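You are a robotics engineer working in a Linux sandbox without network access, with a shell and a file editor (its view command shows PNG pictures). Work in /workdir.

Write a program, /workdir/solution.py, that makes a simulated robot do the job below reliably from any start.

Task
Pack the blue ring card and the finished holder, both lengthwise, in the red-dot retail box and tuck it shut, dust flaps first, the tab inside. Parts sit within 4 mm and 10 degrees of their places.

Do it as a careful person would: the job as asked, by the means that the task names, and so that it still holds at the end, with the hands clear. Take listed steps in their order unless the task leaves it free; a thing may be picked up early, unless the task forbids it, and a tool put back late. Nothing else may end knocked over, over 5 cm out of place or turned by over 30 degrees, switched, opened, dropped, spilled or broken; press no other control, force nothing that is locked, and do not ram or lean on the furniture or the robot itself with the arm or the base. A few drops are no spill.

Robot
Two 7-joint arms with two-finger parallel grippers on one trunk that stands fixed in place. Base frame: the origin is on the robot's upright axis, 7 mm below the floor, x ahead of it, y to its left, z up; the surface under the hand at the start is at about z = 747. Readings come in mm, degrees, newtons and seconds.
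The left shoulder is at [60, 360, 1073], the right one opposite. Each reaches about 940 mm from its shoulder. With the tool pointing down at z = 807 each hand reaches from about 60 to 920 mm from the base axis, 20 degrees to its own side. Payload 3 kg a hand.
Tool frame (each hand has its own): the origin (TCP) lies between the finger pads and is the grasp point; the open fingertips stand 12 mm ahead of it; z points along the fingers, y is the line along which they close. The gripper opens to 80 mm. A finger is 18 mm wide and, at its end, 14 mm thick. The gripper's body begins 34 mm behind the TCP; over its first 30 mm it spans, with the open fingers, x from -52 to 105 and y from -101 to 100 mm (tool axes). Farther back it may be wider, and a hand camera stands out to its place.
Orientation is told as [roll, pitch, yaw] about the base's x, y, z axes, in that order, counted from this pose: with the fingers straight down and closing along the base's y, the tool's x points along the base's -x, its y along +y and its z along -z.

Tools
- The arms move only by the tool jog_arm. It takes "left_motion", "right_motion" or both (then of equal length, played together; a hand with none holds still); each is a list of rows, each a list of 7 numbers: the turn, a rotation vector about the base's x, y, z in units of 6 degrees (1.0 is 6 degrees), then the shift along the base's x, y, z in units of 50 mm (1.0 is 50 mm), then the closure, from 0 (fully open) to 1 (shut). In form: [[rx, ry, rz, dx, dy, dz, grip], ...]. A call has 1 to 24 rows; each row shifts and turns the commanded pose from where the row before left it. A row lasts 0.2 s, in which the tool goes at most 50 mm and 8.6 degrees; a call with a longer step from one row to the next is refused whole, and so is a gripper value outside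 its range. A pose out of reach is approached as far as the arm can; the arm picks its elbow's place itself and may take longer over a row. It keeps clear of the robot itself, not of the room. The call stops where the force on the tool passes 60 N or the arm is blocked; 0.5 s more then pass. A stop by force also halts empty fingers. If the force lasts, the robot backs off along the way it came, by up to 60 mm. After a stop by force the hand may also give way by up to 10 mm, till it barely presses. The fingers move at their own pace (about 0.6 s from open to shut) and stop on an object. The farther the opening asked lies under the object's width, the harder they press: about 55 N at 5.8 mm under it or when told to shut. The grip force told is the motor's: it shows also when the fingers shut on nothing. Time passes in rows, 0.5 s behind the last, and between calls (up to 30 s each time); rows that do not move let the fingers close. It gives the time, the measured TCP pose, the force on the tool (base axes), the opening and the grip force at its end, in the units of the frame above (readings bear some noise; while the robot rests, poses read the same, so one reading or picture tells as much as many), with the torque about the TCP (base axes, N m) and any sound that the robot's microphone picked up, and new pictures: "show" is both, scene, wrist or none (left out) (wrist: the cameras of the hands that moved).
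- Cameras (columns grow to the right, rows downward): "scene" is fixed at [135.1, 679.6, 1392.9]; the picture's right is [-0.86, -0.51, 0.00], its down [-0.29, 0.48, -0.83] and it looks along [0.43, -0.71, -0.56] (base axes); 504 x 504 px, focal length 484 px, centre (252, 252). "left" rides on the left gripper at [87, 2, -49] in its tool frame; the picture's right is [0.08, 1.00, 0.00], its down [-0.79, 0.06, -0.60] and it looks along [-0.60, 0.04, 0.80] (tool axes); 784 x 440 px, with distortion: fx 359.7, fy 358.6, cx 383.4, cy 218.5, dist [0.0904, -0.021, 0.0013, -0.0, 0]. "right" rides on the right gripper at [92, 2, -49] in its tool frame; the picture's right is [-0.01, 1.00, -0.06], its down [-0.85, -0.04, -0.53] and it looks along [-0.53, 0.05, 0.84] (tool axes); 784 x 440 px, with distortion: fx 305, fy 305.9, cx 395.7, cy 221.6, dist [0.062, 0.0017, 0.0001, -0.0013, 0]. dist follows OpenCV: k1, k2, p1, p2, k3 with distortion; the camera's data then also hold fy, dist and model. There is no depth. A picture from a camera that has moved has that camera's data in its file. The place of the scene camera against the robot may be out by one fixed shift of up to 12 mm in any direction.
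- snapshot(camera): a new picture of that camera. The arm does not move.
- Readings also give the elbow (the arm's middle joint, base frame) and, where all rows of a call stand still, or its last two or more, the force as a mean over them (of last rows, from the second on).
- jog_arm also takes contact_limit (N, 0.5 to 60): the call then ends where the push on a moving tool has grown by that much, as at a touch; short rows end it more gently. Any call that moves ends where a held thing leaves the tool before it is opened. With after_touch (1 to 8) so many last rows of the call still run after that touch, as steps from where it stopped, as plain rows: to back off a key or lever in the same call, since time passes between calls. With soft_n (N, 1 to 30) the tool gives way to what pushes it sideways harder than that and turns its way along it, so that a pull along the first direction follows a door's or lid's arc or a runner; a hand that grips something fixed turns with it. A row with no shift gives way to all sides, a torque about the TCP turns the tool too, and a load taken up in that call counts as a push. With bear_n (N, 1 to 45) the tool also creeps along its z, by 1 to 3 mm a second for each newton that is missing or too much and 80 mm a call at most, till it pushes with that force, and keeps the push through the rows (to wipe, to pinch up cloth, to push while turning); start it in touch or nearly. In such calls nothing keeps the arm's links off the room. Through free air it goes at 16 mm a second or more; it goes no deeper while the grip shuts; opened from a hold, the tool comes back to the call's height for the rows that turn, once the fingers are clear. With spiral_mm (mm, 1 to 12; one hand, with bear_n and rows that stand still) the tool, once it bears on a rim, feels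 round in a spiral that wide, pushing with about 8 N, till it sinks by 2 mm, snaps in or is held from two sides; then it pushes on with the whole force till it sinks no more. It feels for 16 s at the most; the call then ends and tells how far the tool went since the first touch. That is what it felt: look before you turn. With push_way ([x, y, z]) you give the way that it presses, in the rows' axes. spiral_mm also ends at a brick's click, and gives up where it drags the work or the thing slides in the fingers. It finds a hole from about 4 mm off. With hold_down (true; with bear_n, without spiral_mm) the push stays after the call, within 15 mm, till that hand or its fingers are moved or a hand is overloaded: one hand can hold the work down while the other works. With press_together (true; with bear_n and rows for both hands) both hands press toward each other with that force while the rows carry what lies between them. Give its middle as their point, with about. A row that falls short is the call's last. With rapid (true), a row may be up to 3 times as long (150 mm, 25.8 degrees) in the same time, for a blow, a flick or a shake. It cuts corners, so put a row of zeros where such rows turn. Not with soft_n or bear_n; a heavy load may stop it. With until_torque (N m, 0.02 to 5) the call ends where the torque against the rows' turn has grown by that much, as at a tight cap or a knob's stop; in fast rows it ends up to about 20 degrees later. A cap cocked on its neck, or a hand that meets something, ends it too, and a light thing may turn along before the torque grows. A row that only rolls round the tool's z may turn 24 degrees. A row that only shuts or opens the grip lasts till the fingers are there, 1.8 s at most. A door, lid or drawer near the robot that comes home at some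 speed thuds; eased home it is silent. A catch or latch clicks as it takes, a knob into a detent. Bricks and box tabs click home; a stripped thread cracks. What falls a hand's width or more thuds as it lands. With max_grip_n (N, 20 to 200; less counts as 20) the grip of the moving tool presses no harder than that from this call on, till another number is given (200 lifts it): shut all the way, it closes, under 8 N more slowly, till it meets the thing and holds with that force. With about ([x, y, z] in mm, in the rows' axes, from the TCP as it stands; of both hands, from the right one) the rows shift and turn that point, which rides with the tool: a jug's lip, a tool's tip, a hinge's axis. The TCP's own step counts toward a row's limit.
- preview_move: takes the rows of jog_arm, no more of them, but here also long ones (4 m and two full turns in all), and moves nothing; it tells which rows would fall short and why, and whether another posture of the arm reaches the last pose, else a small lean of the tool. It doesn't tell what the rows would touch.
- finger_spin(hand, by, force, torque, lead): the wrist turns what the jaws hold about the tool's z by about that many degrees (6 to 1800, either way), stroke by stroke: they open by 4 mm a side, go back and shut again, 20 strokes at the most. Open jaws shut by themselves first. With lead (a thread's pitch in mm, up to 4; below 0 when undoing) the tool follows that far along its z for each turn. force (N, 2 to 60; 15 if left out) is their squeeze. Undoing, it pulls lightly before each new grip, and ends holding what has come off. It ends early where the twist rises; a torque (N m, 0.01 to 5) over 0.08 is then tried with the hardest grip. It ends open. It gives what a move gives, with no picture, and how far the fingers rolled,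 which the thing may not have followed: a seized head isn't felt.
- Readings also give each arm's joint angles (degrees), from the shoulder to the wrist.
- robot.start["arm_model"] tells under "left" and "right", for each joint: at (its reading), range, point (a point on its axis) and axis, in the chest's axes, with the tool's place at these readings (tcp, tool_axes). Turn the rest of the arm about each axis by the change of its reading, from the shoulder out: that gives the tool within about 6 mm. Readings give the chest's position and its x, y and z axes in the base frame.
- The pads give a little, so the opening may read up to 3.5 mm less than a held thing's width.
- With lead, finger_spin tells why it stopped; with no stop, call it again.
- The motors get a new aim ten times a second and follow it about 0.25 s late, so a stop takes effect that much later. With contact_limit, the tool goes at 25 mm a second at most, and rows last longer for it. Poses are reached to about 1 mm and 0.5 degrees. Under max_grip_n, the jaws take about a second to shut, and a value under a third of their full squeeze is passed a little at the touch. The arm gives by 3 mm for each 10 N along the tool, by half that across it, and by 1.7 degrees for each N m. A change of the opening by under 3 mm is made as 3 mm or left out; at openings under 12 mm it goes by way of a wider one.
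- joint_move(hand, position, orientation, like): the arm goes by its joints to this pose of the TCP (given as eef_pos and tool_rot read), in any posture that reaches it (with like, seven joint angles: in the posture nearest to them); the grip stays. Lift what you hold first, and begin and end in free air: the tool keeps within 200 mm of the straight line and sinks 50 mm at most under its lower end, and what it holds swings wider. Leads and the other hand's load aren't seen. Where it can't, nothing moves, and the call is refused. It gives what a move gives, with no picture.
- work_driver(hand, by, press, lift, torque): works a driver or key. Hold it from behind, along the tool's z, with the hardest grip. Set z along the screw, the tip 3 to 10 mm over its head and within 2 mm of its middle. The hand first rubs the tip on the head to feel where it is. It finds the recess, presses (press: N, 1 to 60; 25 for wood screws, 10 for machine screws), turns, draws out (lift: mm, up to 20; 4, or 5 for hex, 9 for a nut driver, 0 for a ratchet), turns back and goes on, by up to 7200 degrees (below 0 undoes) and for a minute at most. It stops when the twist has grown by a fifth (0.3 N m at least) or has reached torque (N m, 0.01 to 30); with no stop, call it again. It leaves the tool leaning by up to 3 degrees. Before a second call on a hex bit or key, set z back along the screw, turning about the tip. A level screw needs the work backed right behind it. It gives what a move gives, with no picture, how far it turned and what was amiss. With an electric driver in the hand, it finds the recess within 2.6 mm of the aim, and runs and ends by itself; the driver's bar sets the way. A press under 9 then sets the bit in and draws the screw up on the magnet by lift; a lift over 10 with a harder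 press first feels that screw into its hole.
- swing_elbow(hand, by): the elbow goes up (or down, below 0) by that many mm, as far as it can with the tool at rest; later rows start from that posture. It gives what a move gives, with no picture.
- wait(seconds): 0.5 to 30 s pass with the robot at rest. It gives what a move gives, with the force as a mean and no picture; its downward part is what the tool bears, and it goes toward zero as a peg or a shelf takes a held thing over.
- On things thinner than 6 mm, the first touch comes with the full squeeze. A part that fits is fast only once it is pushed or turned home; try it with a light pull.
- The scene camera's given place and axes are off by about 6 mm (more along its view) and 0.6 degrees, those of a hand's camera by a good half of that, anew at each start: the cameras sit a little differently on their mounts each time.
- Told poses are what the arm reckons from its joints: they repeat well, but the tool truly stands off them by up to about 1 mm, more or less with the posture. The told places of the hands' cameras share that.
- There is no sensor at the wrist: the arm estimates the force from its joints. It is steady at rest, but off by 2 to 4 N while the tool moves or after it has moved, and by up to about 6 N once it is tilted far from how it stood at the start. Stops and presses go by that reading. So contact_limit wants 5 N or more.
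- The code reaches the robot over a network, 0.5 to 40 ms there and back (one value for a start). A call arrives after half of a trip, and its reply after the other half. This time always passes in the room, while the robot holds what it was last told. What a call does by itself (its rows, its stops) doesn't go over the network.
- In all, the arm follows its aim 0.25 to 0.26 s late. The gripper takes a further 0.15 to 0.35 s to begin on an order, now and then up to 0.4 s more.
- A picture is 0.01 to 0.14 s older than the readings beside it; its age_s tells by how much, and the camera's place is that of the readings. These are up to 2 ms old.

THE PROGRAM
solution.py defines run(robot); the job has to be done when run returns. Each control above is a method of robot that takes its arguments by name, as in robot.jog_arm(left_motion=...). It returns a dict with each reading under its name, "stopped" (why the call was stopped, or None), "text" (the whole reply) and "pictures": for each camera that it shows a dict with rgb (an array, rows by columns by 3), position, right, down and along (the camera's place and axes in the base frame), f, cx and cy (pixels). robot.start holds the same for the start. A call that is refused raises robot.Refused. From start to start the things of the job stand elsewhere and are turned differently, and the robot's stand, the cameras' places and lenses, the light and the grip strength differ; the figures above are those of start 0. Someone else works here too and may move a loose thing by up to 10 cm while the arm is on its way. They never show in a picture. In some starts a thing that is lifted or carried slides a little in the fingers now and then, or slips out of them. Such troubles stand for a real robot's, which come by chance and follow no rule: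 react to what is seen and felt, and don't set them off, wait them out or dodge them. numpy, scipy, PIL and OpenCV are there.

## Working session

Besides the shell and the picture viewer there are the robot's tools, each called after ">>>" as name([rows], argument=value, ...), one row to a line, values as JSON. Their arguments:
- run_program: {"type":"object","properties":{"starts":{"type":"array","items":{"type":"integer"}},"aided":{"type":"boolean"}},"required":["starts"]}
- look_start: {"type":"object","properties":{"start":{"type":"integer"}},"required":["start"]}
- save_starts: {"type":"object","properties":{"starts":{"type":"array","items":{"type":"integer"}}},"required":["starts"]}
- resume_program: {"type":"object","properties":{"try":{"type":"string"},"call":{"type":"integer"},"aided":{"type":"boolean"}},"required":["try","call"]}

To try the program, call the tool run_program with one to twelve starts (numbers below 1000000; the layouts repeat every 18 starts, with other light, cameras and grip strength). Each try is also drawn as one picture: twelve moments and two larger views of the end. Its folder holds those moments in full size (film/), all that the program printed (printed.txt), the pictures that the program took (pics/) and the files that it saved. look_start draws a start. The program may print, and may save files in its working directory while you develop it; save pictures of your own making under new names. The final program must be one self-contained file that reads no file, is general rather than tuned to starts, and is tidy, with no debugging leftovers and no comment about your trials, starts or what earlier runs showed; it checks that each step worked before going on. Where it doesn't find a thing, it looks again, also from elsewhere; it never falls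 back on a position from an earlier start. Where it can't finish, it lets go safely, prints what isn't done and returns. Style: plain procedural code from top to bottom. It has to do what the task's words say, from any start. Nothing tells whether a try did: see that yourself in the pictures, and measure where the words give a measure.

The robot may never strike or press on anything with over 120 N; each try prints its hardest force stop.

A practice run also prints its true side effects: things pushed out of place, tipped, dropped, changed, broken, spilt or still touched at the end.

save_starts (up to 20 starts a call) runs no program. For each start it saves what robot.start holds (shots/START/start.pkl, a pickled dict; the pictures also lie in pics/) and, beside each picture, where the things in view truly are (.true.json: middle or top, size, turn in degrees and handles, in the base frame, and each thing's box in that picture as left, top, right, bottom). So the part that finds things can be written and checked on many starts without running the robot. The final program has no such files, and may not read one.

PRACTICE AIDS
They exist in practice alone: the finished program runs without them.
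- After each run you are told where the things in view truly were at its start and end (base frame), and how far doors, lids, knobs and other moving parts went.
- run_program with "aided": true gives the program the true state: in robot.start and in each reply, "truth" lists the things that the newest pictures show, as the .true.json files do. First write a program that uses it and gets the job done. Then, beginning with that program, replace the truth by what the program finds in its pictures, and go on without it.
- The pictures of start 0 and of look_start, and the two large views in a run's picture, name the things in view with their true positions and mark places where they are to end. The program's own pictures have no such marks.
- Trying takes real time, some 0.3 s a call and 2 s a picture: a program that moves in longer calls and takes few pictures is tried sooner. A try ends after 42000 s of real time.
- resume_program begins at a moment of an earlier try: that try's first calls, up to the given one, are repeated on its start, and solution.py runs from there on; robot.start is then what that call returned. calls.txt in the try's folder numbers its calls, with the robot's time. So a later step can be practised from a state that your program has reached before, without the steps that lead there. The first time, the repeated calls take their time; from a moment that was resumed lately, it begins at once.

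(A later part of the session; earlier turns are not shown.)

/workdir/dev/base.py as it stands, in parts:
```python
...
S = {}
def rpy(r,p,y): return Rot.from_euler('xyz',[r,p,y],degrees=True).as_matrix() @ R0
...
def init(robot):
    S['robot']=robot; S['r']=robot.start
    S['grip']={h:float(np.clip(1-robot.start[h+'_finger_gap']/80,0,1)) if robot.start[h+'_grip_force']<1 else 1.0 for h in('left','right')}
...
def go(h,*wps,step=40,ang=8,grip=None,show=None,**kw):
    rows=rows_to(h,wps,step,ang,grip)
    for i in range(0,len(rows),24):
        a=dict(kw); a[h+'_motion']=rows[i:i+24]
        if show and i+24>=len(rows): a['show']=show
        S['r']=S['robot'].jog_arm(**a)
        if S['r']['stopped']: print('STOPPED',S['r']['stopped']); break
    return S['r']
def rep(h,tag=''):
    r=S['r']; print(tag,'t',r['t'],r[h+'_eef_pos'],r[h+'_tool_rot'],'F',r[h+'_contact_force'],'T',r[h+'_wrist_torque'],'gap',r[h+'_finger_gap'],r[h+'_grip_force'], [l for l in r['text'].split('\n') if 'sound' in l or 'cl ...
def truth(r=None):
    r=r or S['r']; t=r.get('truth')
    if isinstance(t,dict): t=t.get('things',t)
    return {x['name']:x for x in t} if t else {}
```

```bash
cd /workdir; ls -R runs/002_start0 | head -80; cat runs/002_start0/calls.txt | cut -c1-200; head -c 1500 runs/002_start0/printed.txt
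cat > dev/mont.py <<'E'
import sys,glob
from PIL import Image, ImageDraw
out=sys.argv[1]; cols=int(sys.argv[2]); fs=sys.argv[3:]
ims=[Image.open(f).convert('RGB') for f in fs]
w=max(i.width for i in ims); h=max(i.height for i in ims)
rows=(len(ims)+cols-1)//cols
W=Image.new('RGB',(w*cols,h*rows))
for k,(i,f) in enumerate(zip(ims,fs)):
    ImageDraw.Draw(i).text((4,4),'/'.join(f.split('/')[-3::2]),fill=(255,255,0))
    W.paste(i,((k%cols)*w,(k//cols)*h))
W.save(out)
E
python3 dev/mont.py /tmp/m.png 2 $(ls runs/002_start0/pics/*_{left,right}.png | grep -v /000_ | sort | head -10)
```

```text
runs/002_start0:
calls.txt
film
film.png
pics
printed.txt
solution.py

runs/002_start0/film:
00_0s.png
01_5s.png
02_5s.png
03_10s.png
04_10s.png
05_13s.png
06_13s.png
07_18s.png
08_18s.png
09_22s.png
10_22s.png
11_22s.png

runs/002_start0/pics:
000_left.json
000_left.png
000_right.json
000_right.png
000_scene.json
000_scene.png
001_right.json
001_right.png
003_left.json
003_left.png
003_scene.json
003_scene.png
004_left.json
004_left.png
005_left.json
005_left.png
006_left.json
006_left.png
006_scene.json
006_scene.png
007_left.json
007_left.png
007_scene.json
007_scene.png
008_left.json
008_left.png
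009_left.json
009_left.png
009_scene.json
009_scene.png
010_left.json
010_left.png
010_scene.json
010_scene.png
1 1.6 s jog_arm
2 3.1 s jog_arm
3 4.8 s jog_arm
4 6.1 s jog_arm
5 7.5 s jog_arm
6 10.4 s jog_arm
7 12.7 s jog_arm
8 14.2 s jog_arm
9 18.4 s jog_arm
10 22.3 s jog_arm
<class 'list'> [{'name': 'ring card', 'centre': [456.0, -157.0, 808.0], 'size': [154.0, 5.0, 98.0], 'yaw': 90.0, 'tilt': 0, 'foot_top_z': [758.0, 857.0]}, {'name': 'finished holder', 'centre': [442.0, 237.0, 784.0], 'size': [144.0, 55.0, 6.0], 'yaw': -142.0, 'tilt': 91, 'foot_top_z': [752.0, 815.0]}, {'name': 'red-dot retail box right dust flap', 'centre': [554.0, -35.0, 890.0], 'handles': [[552.0, -37.0, 897.0]], 'moves': 'turns', 'axis': [1.0, 0.01, 0.0], 'pivot': [554.0, -35.0, 881.0], 'now': 92.0, 'shut_open': [0.0, 90.0]}, {'name': 'red-dot retail box left dust flap', 'centre': [553.0, 126.0, 890.0], 'h
 t 1.6 [436.2, -186.9, 918.2] [0.0, 0.0, -0.1] F [-0.3, 0.1, 0.1] T [0.17, -0.06, 0.12] gap 79.9 0.0 []
t: 1.6
left_eef_pos: [532.3, 288.5, 1112.2]
left_tool_rot: [0.1, 0.1, 0.0]
left_contact_force: [-0.2, 0.6, 0.4]
left_wrist_torque: [0.01, -0.09, -0.03]
left_finger_gap: 79.9
left_grip_force: 0.0
left_joint angles: [2.2, -13.7, 6.0, 127.5, 1.4, 66.3, 7.5]
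left_elbow: [65.0, 351.0, 1398.8]
right_eef_pos: [436.2, -186.9, 918.2]
right_tool_rot: [0.0, 0.0, -0.1]
right_contact_force: [-0.3, 0.1, 0.1]
right_wrist_torque: [0.17, -0.06, 0.12]
right_finger_gap: 79.9
right_grip_force: 0.0
right_joint angles: [17.3, -7.2, 7.6, 153.0, 1.7, 34.1, 23.5]
right_elbow: [96.0, -336.9, 1397.1]
right joints allow a turn about the tool's z of: [100.0, -230.0]
chest position: [-0.1, -0.1, 1073.0]
chest axes: [[1.0, 0.0, 0.0], [0.0, 1.0, 0.0], [0.0, 0.0, 1.0]]
dict_keys(['stopped', 'text', 't'
```

View /tmp/m.png

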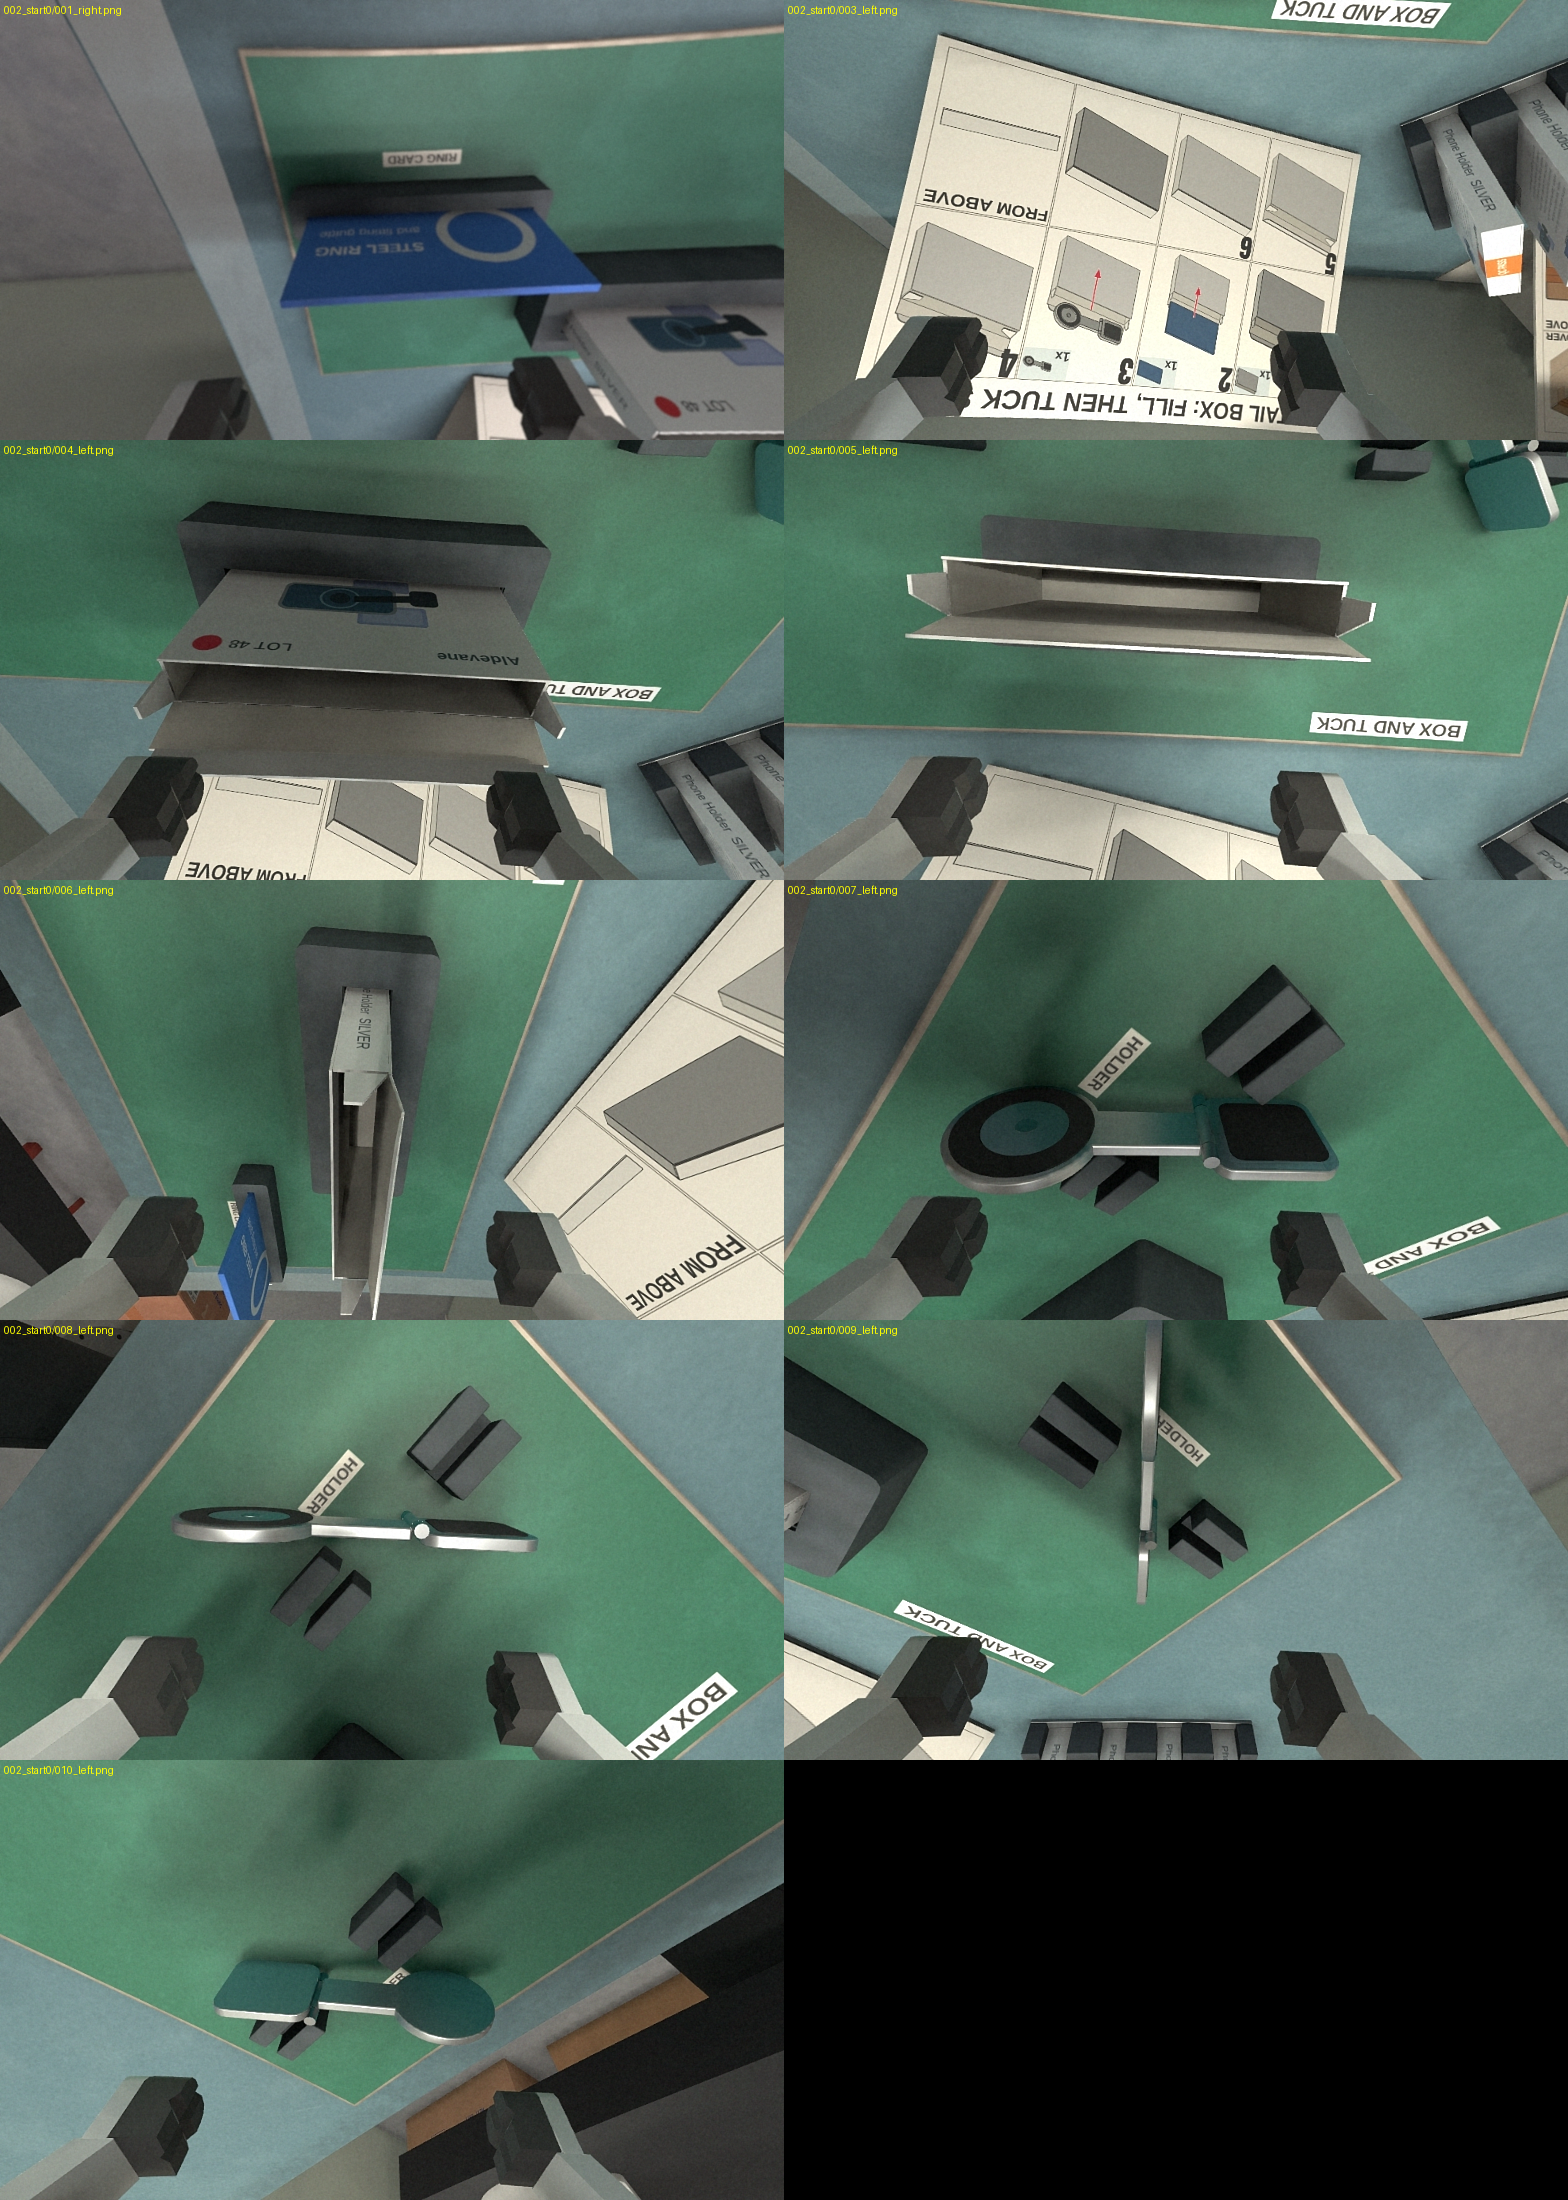

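```bash
cd /workdir; python3 -c "
from PIL import Image
p='runs/002_start0/pics/'
a=Image.open(p+'003_left.png').crop((90,20,590,440)).rotate(180).resize((1250,1050),Image.LANCZOS); a.save('/tmp/a.png')
b=Image.open(p+'005_left.png').crop((100,80,620,250)).resize((1560,510),Image.LANCZOS)
c=Image.open(p+'004_left.png').crop((100,190,620,360)).resize((1560,510),Image.LANCZOS)
d=Image.open(p+'006_left.png').crop((300,160,440,440)).rotate(90,expand=True).resize((1120,560),Image.LANCZOS)
W=Image.new('RGB',(1560,1580)); W.paste(b,(0,0)); W.paste(c,(0,510)); W.paste(d,(0,1020)); W=W.point(lambda v:255*(v/255)**0.7); W.save('/tmp/b.png')
"
```

```text
(no output)
```

View /tmp/a.png

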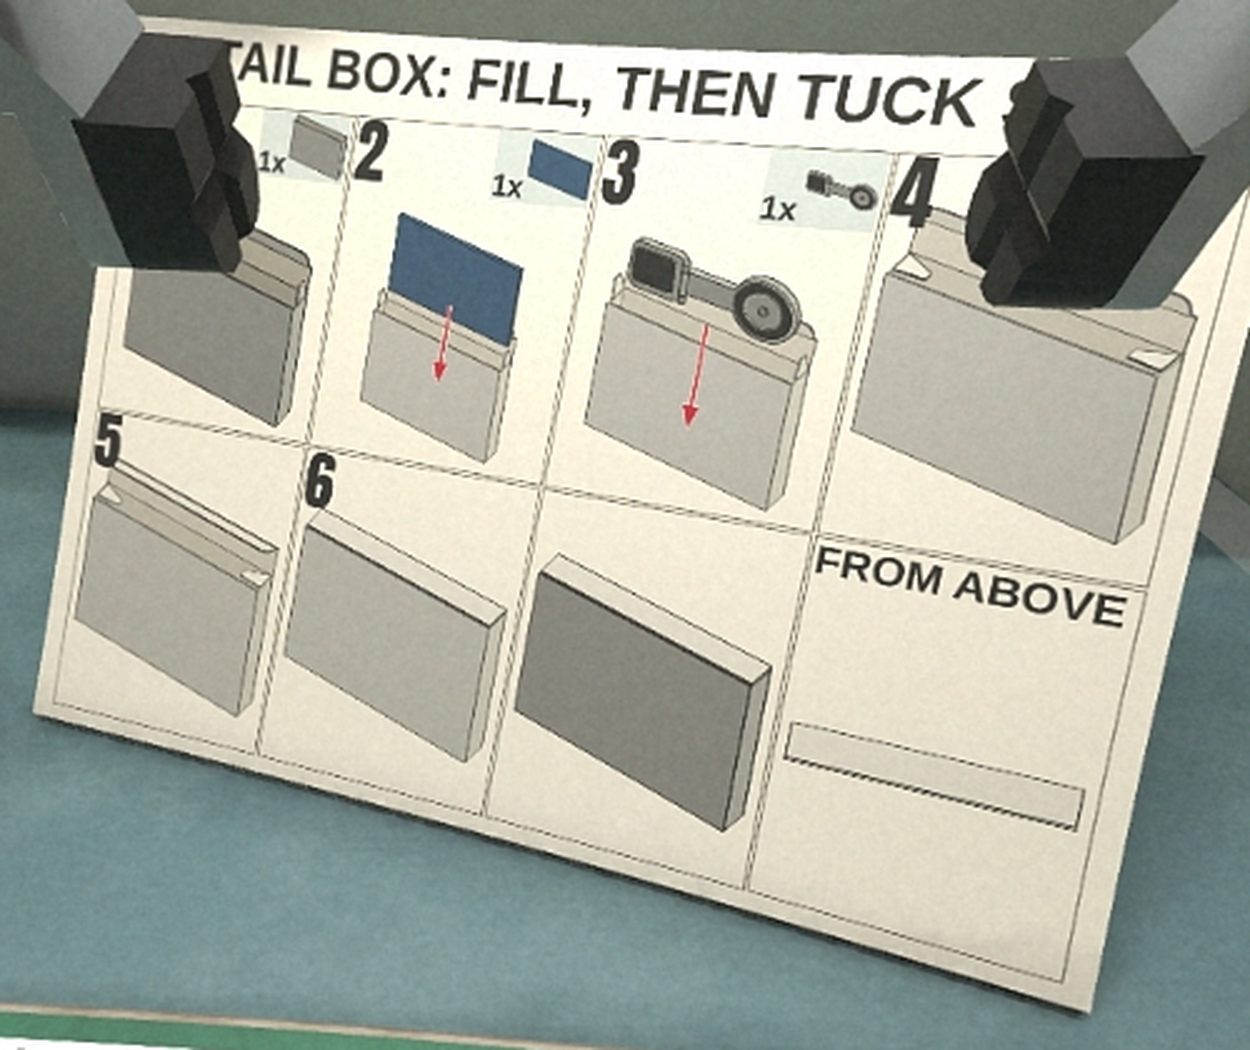

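View /tmp/b.png

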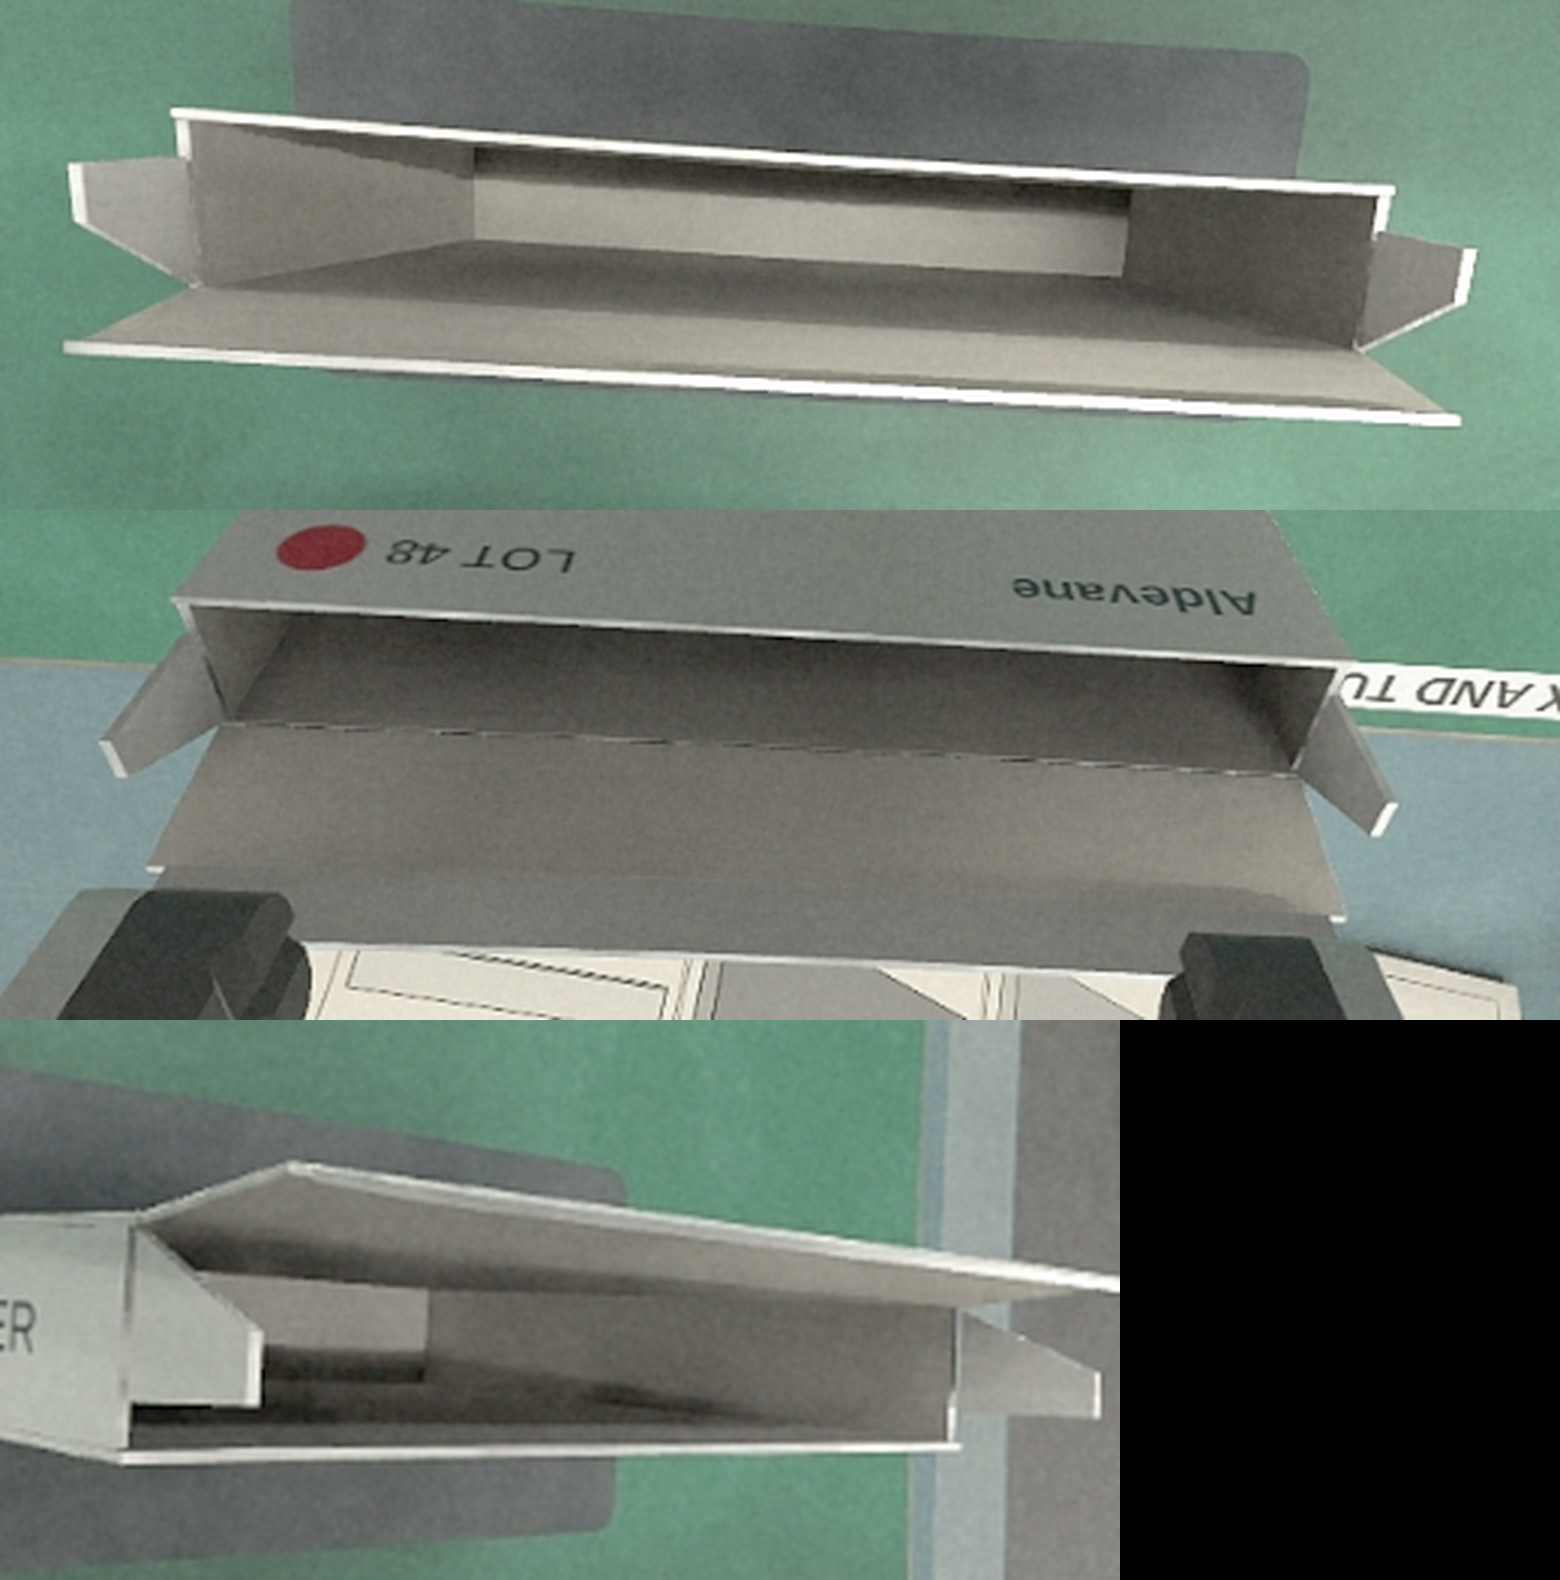

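View /workdir/runs/002_start0/film.png

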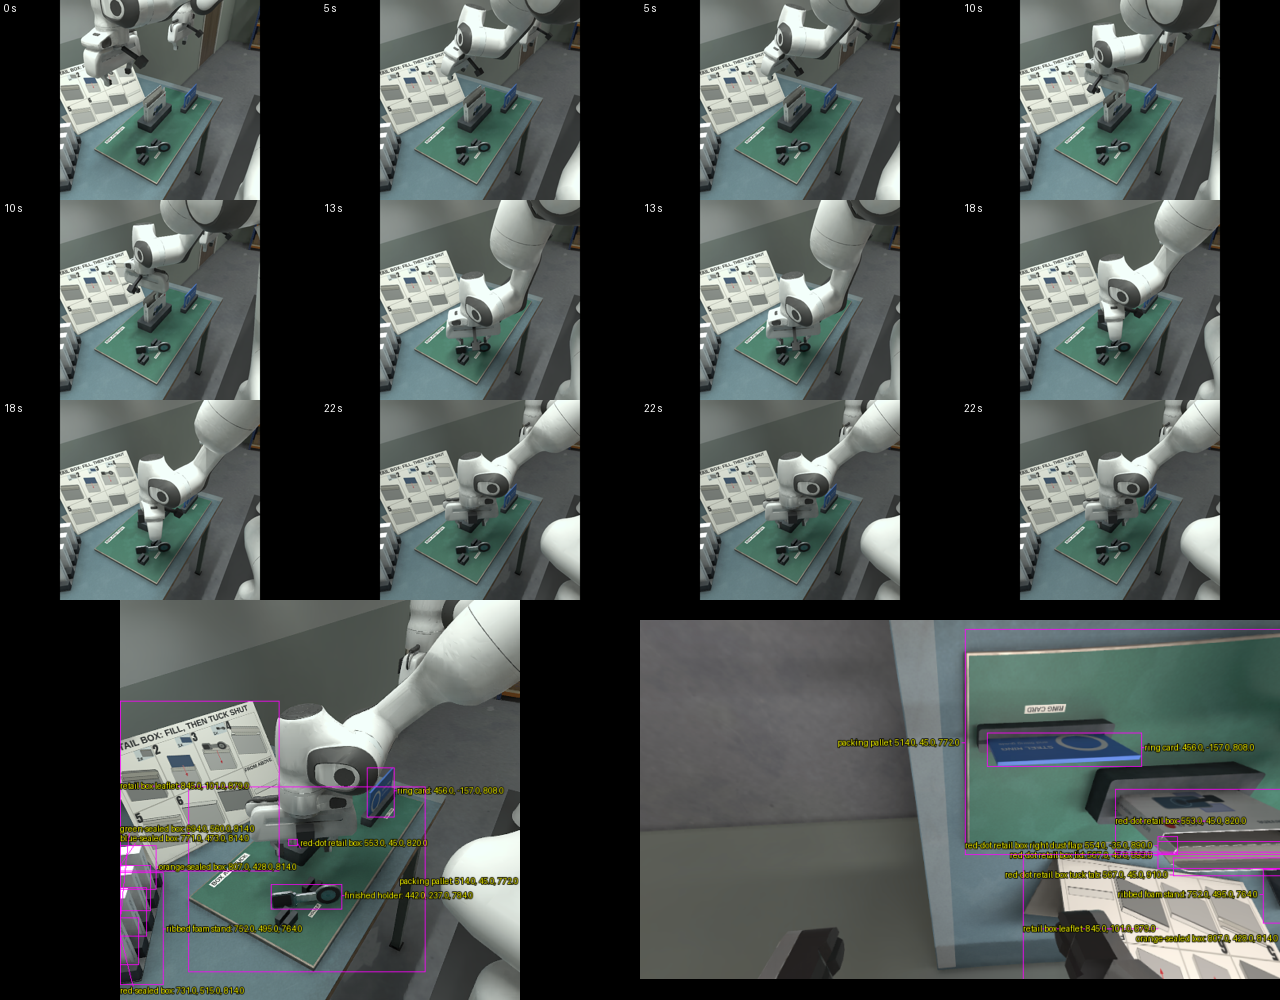

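```bash
cd /workdir; cat >> dev/base.py <<'E'
def ang(tag='',h='left'):
    T=truth(); r=S['r']
    g=lambda n:T.get('red-dot retail box '+n,{}).get('now')
    b=T.get('red-dot retail box',{})
    extra={k:v for k,v in r.items() if not k.startswith(('left','right','chest')) and k not in('text','t','truth','pictures') and v}
    print(tag,'t',r['t'],r[h+'_eef_pos'],'F',r[h+'_contact_force'],'L',g('left dust flap'),'R',g('right dust flap'),'lid',g('lid'),'tab',g('tuck tab'),'box',b.get('centre'),b.get('tilt'),extra or '')
E
cat > dev/e2.py <<'E'
def run(robot):
    init(robot)
    T=truth()
    b=np.array([553.3,45.3,881.3])
    r=go('right',((440,-330,1080),rpy(0,0,0)))
    r=go('left',((790,135,1010),rpy(0,-10,-13)),show='wrist'); rep('left')
    print(truth().get('retail box leaflet'))
    r=go('left',((775,55,1010),rpy(0,-10,-13)),show='wrist'); rep('left')
    R=rpy(0,0,0.4)
    P=lambda x,y,z:(b+[x,y,z+12],R)
    go('left',P(0,60,120),P(-2,105,50),grip=1,show='both'); ang('above')
    go('left',P(-2,105,8)); ang()
    for y in (95,90,85,80,75): go('left',P(-2,y,8),step=5); ang(y)
    go('left',P(-2,75,30),step=5,show='both'); ang('lifted')
    go('left',P(-2,100,30),P(-2,100,8),P(-2,75,8),P(-2,72,2),step=10,show='both'); ang('low')
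    go('left',P(-2,72,30),step=5,show='scene'); ang('lifted')
    S['r']=robot.wait(seconds=10); ang('waited')
    go('left',P(-2,100,30),P(-2,100,8),P(-2,75,8),P(-2,72,2),P(0,60,2),step=10); ang('low')
    for z in (0,-2,-4,-6): go('left',P(0,60,z),step=5,show='scene' if z==-6 else None); ang(z)
    go('left',P(0,60,30),step=5,show='both'); ang('lifted')
    S['r']=robot.wait(seconds=20); ang('waited')
    go('left',P(0,0,50),P(35,0,50),P(35,0,30),step=25); ang('behind')
    for x in (22,18,14,10,6,2,-2,-6): go('left',P(x,0,28),step=5); ang(x)
    go('left',P(-6,0,50),step=10,show='both'); ang('lifted')
    go('left',P(35,0,50),P(35,0,22),step=25); ang('behind')
    for x,z in ((22,22),(15,22),(8,20),(4,16),(2,12),(0,8)): go('left',P(x,0,z),step=5); ang((x,z))
    go('left',P(0,0,8),show='both'); ang()
    go('left',P(0,0,50),step=10,show='both'); ang('lifted')
E
cat dev/base.py dev/e2.py > solution.py
```

```text
(no output)
```

>>> run_program(starts=[0], aided=true)

```text
start 0: the program ran to its end; ended at 76 s after 40 calls; force stops 0; side effects: none; picture: runs/003_start0/film.png
truly, at the start (base frame, mm): ring card middle [456.0, -157.0, 808.0], turned 90.0 degrees; finished holder middle [442.0, 237.0, 784.0], turned -142.0 degrees; red-dot retail box right dust flap middle [554.0, -35.0, 890.0], turned to 92.0 degrees (shut 0.0, open 90.0); red-dot retail box left dust flap middle [553.0, 126.0, 890.0], turned to 92.0 degrees (shut 0.0, open 90.0); red-dot retail box tuck tab middle [567.0, 45.0, 910.0], turned to 20.0 degrees (shut 90.0, open 22.0); red-dot retail box lid middle [567.0, 45.0, 893.0], turned to 100.0 degrees (shut 0.0, open 110.0); red-dot retail box middle [553.0, 45.0, 820.0], turned -90.0 degrees; packing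 pallet middle [514.0, 45.0, 772.0], turned -90.0 degrees; blue-sealed box middle [771.0, 473.0, 814.0], turned -139.0 degrees; red-sealed box middle [731.0, 515.0, 814.0], turned -139.0 degrees; orange-sealed box middle [807.0, 428.0, 814.0], turned -139.0 degrees; green-sealed box middle [694.0, 560.0, 814.0], turned -139.0 degrees
truly, at the end (base frame, mm): ring card middle [456.0, -157.0, 808.0], turned 90.0 degrees; finished holder middle [442.0, 237.0, 784.0], turned -142.0 degrees; red-dot retail box tuck tab middle [556.0, 45.0, 908.0], turned to 32.7 degrees (shut 90.0, open 22.0); red-dot retail box lid middle [563.0, 45.0, 893.0], turned to 77.7 degrees (shut 0.0, open 110.0); red-dot retail box left dust flap middle [554.0, 118.0, 886.0], turned to 38.3 degrees (shut 0.0, open 90.0); red-dot retail box right dust flap middle [555.0, -35.0, 890.0], turned to 90.7 degrees (shut 0.0, open 90.0); red-dot retail box middle [554.0, 45.0, 820.0], turned -90.0 degrees; packing pallet middle [514.0, 45.0, 772.0], turned -90.0 degrees; retail box leaflet middle [845.0, 101.0, 879.0], turned -103.0 degrees
truly, parts that move: red-dot retail box right dust flap turns from 0 (shut) to 90 (open) degrees: 92 at the start, 90.7 to 92 on the way, 90.7 at the end; red-dot retail box left dust flap turns from 0 (shut) to 90 (open) degrees: 92 at the start, -0 to 92 on the way, 38.3 at the end; red-dot retail box tuck tab turns from 90 (shut) to 22 (open) degrees: 20 at the start, 20 to 32.7 on the way, 32.7 at the end; red-dot retail box lid turns from 0 (shut) to 110 (open) degrees: 100 at the start, 62.9 to 100 on the way, 77.7 at the end
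.0, 820.0] 0 
-6 t 35.0 [554.1, 105.3, 892.4] F [-2.0, 2.1, 19.9] L -0.0 R 91.4 lid 100.0 tab 20.1 box [554.0, 45.0, 820.0] 0 
lifted t 36.9 [551.4, 105.6, 913.0] F [0.7, -1.4, -0.1] L 37.8 R 91.3 lid 100.0 tab 20.1 box [553.0, 45.0, 820.0] 0 
waited t 57.5 [551.4, 105.5, 913.3] F [0.7, -1.4, -0.1] L 37.8 R 91.3 lid 100.0 tab 20.1 box [553.0, 45.0, 820.0] 0 
behind t 59.2 [587.9, 45.1, 923.6] F [0.5, 0.6, -0.4] L 37.8 R 91.3 lid 100.0 tab 20.1 box [553.0, 45.0, 820.0] 0 
22 t 60.3 [575.8, 45.4, 920.5] F [0.4, -0.8, 0.0] L 37.9 R 91.3 lid 100.0 tab 20.1 box [553.0, 45.0, 820.0] 1 
18 t 61.0 [570.9, 45.4, 922.2] F [0.9, -1.1, 0.4] L 38.0 R 91.3 lid 98.4 tab 20.1 box [551.0, 45.0, 820.0] 2 
14 t 61.8 [567.2, 45.4, 920.7] F [1.2, -1.4, 0.8] L 38.0 R 91.2 lid 91.9 tab 20.2 box [551.0, 45.0, 820.0] 3 
10 t 62.5 [563.4, 45.0, 921.7] F [0.7, -1.1, 0.4] L 38.0 R 91.2 lid 85.7 tab 20.2 box [551.0, 45.0, 820.0] 3 
6 t 63.2 [559.3, 46.1, 921.0] F [1.0, -0.6, 0.7] L 38.0 R 91.2 lid 77.6 tab 20.2 box [551.0, 45.0, 821.0] 3 
2 t 64.0 [555.8, 44.6, 921.3] F [0.5, -0.6, -0.7] L 38.0 R 91.1 lid 72.6 tab 20.2 box [551.0, 45.0, 821.0] 3 
-2 t 64.7 [551.1, 45.1, 921.4] F [0.6, -0.3, -0.2] L 38.0 R 91.1 lid 65.9 tab 20.2 box [551.0, 45.0, 821.0] 3 
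-6 t 65.4 [546.5, 45.6, 920.9] F [0.9, 0.0, -0.7] L 38.1 R 91.1 lid 63.3 tab 28.1 box [551.0, 45.0, 821.0] 3 
lifted t 66.5 [547.9, 45.4, 943.7] F [0.5, -0.8, -2.0] L 38.1 R 91.0 lid 80.3 tab 28.0 box [554.0, 45.0, 820.0] 0 
behind t 67.9 [588.6, 44.6, 915.7] F [0.2, -0.1, 0.6] L 38.1 R 91.0 lid 80.3 tab 28.0 box [554.0, 45.0, 820.0] 0 
(22, 22) t 69.0 [575.3, 45.9, 915.1] F [1.5, -2.0, -0.3] L 38.1 R 91.0 lid 80.3 tab 28.0 box [554.0, 45.0, 820.0] 0 
(15, 22) t 70.0 [567.6, 45.2, 914.8] F [1.1, -1.9, -1.1] L 38.1 R 91.0 lid 79.9 tab 28.0 box [552.0, 45.0, 820.0] 2 
(8, 20) t 70.9 [561.4, 45.1, 914.0] F [0.4, 0.3, -0.5] L 38.1 R 90.9 lid 72.3 tab 28.0 box [551.0, 45.0, 821.0] 3 
(4, 16) t 71.8 [558.4, 45.4, 909.5] F [3.8, 0.2, 2.3] L 38.2 R 90.9 lid 63.2 tab 28.0 box [550.0, 45.0, 821.0] 4 
(2, 12) t 72.8 [557.4, 45.5, 907.5] F [6.1, 0.9, 4.0] L 38.2 R 90.9 lid 63.1 tab 27.9 box [549.0, 45.0, 821.0] 5 
(0, 8) t 73.7 [556.4, 45.3, 905.0] F [12.9, 0.7, 9.4] L 38.2 R 90.8 lid 62.9 tab 27.9 box [548.0, 45.0, 821.0] 6 
 t 74.4 [555.6, 45.0, 903.6] F [19.1, 0.2, 12.9] L 38.2 R 90.8 lid 62.9 tab 27.9 box [548.0, 45.0, 821.0] 7 
lifted t 75.8 [544.9, 45.3, 934.0] F [1.0, 0.5, -0.8] L 38.3 R 90.7 lid 77.7 tab 32.7 box [554.0, 45.0, 820.0] 0
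```

```bash
cd /workdir; head -22 runs/003_start0/printed.txt; ls runs/003_start0/pics/*.png | xargs -n1 basename | tr '\n' ' '; python3 -c "
from PIL import Image
p='runs/003_start0/pics/'
W=Image.new('RGB',(1568,880)); W.paste(Image.open(p+'002_left.png').rotate(180).resize((1568,880),Image.LANCZOS),(0,0)); W.save('/tmp/a.png')"
```

```text
 t 3.7 [789.6, 135.4, 1011.2] [0.1, -9.8, -12.8] F [1.0, 0.2, -0.1] T [0.09, 0.03, -0.06] gap 79.9 0.0 []
{'name': 'retail box leaflet', 'centre': [845.0, 101.0, 879.0], 'size': [420.0, 193.0, 265.0], 'yaw': -103.0, 'tilt': 0, 'foot_top_z': [747.0, 1012.0]}
 t 4.8 [775.5, 54.3, 1010.0] [-0.1, -10.3, -13.2] F [0.0, 0.3, 0.0] T [-0.01, -0.07, -0.09] gap 79.9 0.1 []
above t 7.2 [551.1, 150.3, 942.5] F [-1.8, -0.6, 0.0] L 92.0 R 92.0 lid 100.0 tab 20.0 box [553.0, 45.0, 820.0] 0 
 t 8.1 [551.5, 150.8, 900.8] F [-0.3, 0.7, 0.8] L 92.0 R 92.0 lid 100.0 tab 20.0 box [553.0, 45.0, 820.0] 0 
95 t 9.3 [551.1, 140.4, 901.4] F [1.4, 0.1, -0.2] L 90.6 R 92.0 lid 100.0 tab 20.0 box [553.0, 45.0, 820.0] 0 
90 t 10.2 [551.4, 134.5, 901.7] F [1.8, 0.1, 0.6] L 60.6 R 91.9 lid 100.0 tab 20.0 box [553.0, 45.0, 820.0] 0 
85 t 10.9 [551.3, 131.3, 901.8] F [-0.1, -0.1, -0.2] L 47.2 R 91.9 lid 100.0 tab 20.0 box [553.0, 45.0, 820.0] 0 
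80 t 11.8 [551.0, 124.7, 901.2] F [0.5, -0.5, 0.2] L 29.5 R 91.8 lid 100.0 tab 20.0 box [553.0, 45.0, 820.0] 0 
75 t 12.6 [551.6, 120.6, 900.9] F [-0.5, 0.2, -0.5] L 23.0 R 91.8 lid 100.0 tab 20.0 box [553.0, 45.0, 820.0] 0 
lifted t 14.1 [550.7, 120.2, 923.6] F [-0.7, -0.3, -0.6] L 57.5 R 91.8 lid 100.0 tab 20.0 box [553.0, 45.0, 820.0] 0 
low t 16.6 [551.9, 117.6, 895.5] F [-0.5, 0.0, 0.7] L 7.6 R 91.7 lid 100.0 tab 20.1 box [553.0, 45.0, 820.0] 0 
lifted t 18.4 [551.0, 117.3, 923.1] F [0.4, -1.5, -1.2] L 48.3 R 91.7 lid 100.0 tab 20.1 box [553.0, 45.0, 820.0] 0 
waited t 28.9 [550.9, 117.3, 922.8] F [0.4, -1.6, -1.2] L 48.3 R 91.7 lid 100.0 tab 20.1 box [553.0, 45.0, 820.0] 0 
low t 31.9 [553.7, 105.5, 895.5] F [0.0, 0.7, 0.2] L 7.3 R 91.6 lid 100.0 tab 20.1 box [553.0, 45.0, 820.0] 0 
0 t 32.6 [552.6, 105.1, 893.3] F [0.9, -0.5, 0.1] L 1.6 R 91.6 lid 100.0 tab 20.1 box [553.0, 45.0, 820.0] 0 
-2 t 33.3 [554.0, 105.3, 892.9] F [0.1, -0.7, 1.2] L -0.0 R 91.5 lid 100.0 tab 20.1 box [553.0, 45.0, 820.0] 0 
-4 t 34.0 [554.1, 105.3, 892.7] F [-1.0, 0.8, 9.7] L -0.0 R 91.5 lid 100.0 tab 20.1 box [553.0, 45.0, 820.0] 0 
-6 t 35.0 [554.1, 105.3, 892.4] F [-2.0, 2.1, 19.9] L -0.0 R 91.4 lid 100.0 tab 20.1 box [554.0, 45.0, 820.0] 0 
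lifted t 36.9 [551.4, 105.6, 913.0] F [0.7, -1.4, -0.1] L 37.8 R 91.3 lid 100.0 tab 20.1 box [553.0, 45.0, 820.0] 0 
waited t 57.5 [551.4, 105.5, 913.3] F [0.7, -1.4, -0.1] L 37.8 R 91.3 lid 100.0 tab 20.1 box [553.0, 45.0, 820.0] 0 
behind t 59.2 [587.9, 45.1, 923.6] F [0.5, 0.6, -0.4] L 37.8 R 91.3 lid 100.0 tab 20.1 box [553.0, 45.0, 820.0] 0 
000_left.png 000_right.png 000_scene.png 002_left.png 003_left.png 004_left.png 004_scene.png 012_left.png 012_scene.png 013_left.png 013_scene.png 014_scene.png 022_scene.png 023_left.png 023_scene.png 036_left.png 036_scene.png 045_left.png 045_scene.png 046_left.png 046_scene.png 
```

View /tmp/a.png

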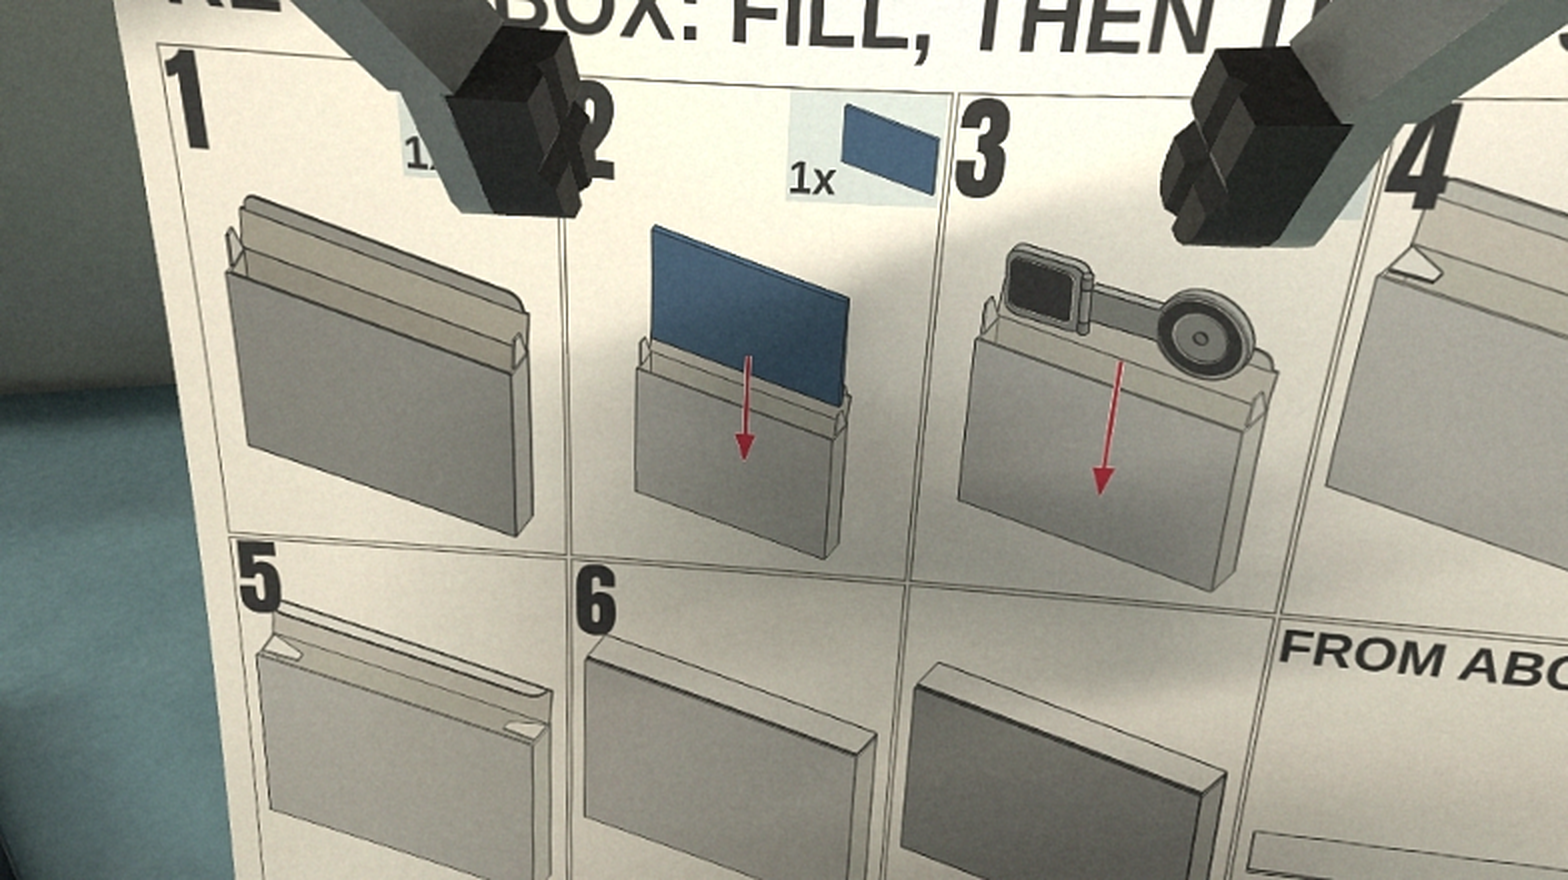

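```bash
cd /workdir; cat > dev/cam.py <<'E'
import numpy as np, cv2, json
def load(path):
    c=json.load(open(path[:-4]+'.json')); c={k:(np.array(v) if isinstance(v,list) else v) for k,v in c.items()}
    c['rgb']=cv2.imread(path)[:,:,::-1].copy(); return c
def KD(c): return np.array([[c['f'],0,c['cx']],[0,c.get('fy',c['f']),c['cy']],[0,0,1.]]),np.array(c.get('dist',np.zeros(5)),float)
def proj(c,P):
    P=np.asarray(P,float); d=P-c['position']; z=d@c['along']; x=d@c['right']/z; y=d@c['down']/z
    k1,k2,p1,p2,k3=KD(c)[1]; r=x*x+y*y; g=1+r*(k1+r*(k2+r*k3))
    return np.stack([c['f']*(x*g+2*p1*x*y+p2*(r+2*x*x))+c['cx'],c.get('fy',c['f'])*(y*g+p1*(r+2*y*y)+2*p2*x*y)+c['cy']],-1)
def ray(c,uv):
    K,D=KD(c); n=cv2.undistortPoints(np.array(uv,float).reshape(-1,1,2),K,D).reshape(-1,2)
    return n[:,:1]*c['right']+n[:,1:]*c['down']+c['along']
E
cat > /tmp/l.py <<'E'
import sys; sys.path.insert(0,'dev')
from cam import *
c=load('runs/003_start0/pics/002_left.png')
K,D=KD(c)
f=lambda p:[783.5-p[0]/2,439.5-p[1]/2]
src=np.array([f(p) for p in [(159,44),(955,93),(908,581),(230,538)]])
n=cv2.undistortPoints(src.reshape(-1,1,2),K,D).reshape(-1,2)
H=cv2.getPerspectiveTransform(np.float32([[0,0],[2400,0],[2400,1000],[0,1000]]),np.float32(n))
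# the two columns between the measured grid lines
src=np.array([f(p) for p in [(560,73),(955,93),(908,581),(568,556)]])
n=cv2.undistortPoints(src.reshape(-1,1,2),K,D).reshape(-1,2)
print(cv2.perspectiveTransform(n.reshape(-1,1,2),np.linalg.inv(H)))
H=cv2.getPerspectiveTransform(np.float32([[0,0],[1600,0],[1600,1000],[0,1000]]),np.float32(cv2.undistortPoints(np.array([f(p) for p in [(159,44),(955,93),(908,581),(230,538)]]).reshape(-1,1,2),K,D).reshape(-1,2)))
X,Y=np.meshgrid(np.arange(800,2400.),np.arange(200,1000.))
q=cv2.perspectiveTransform(np.stack([X,Y],-1).reshape(-1,1,2),H).reshape(-1,2)
P=c['position']+q[:,:1]*c['right']+q[:,1:]*c['down']+c['along']
uv=proj(c,P).reshape(*X.shape,2).astype(np.float32)
im=cv2.remap(c['rgb'],uv[...,0],uv[...,1],cv2.INTER_CUBIC)
cv2.imwrite('/tmp/a.png',im[:,:,::-1])
E
python3 /tmp/l.py
```

```text
[[[ 1.20032988e+03 -2.45585430e+00]]

 [[ 2.40000000e+03  9.45303156e-06]]

 [[ 2.40000001e+03  9.99999999e+02]]

 [[ 1.18496520e+03  9.95866002e+02]]]
```

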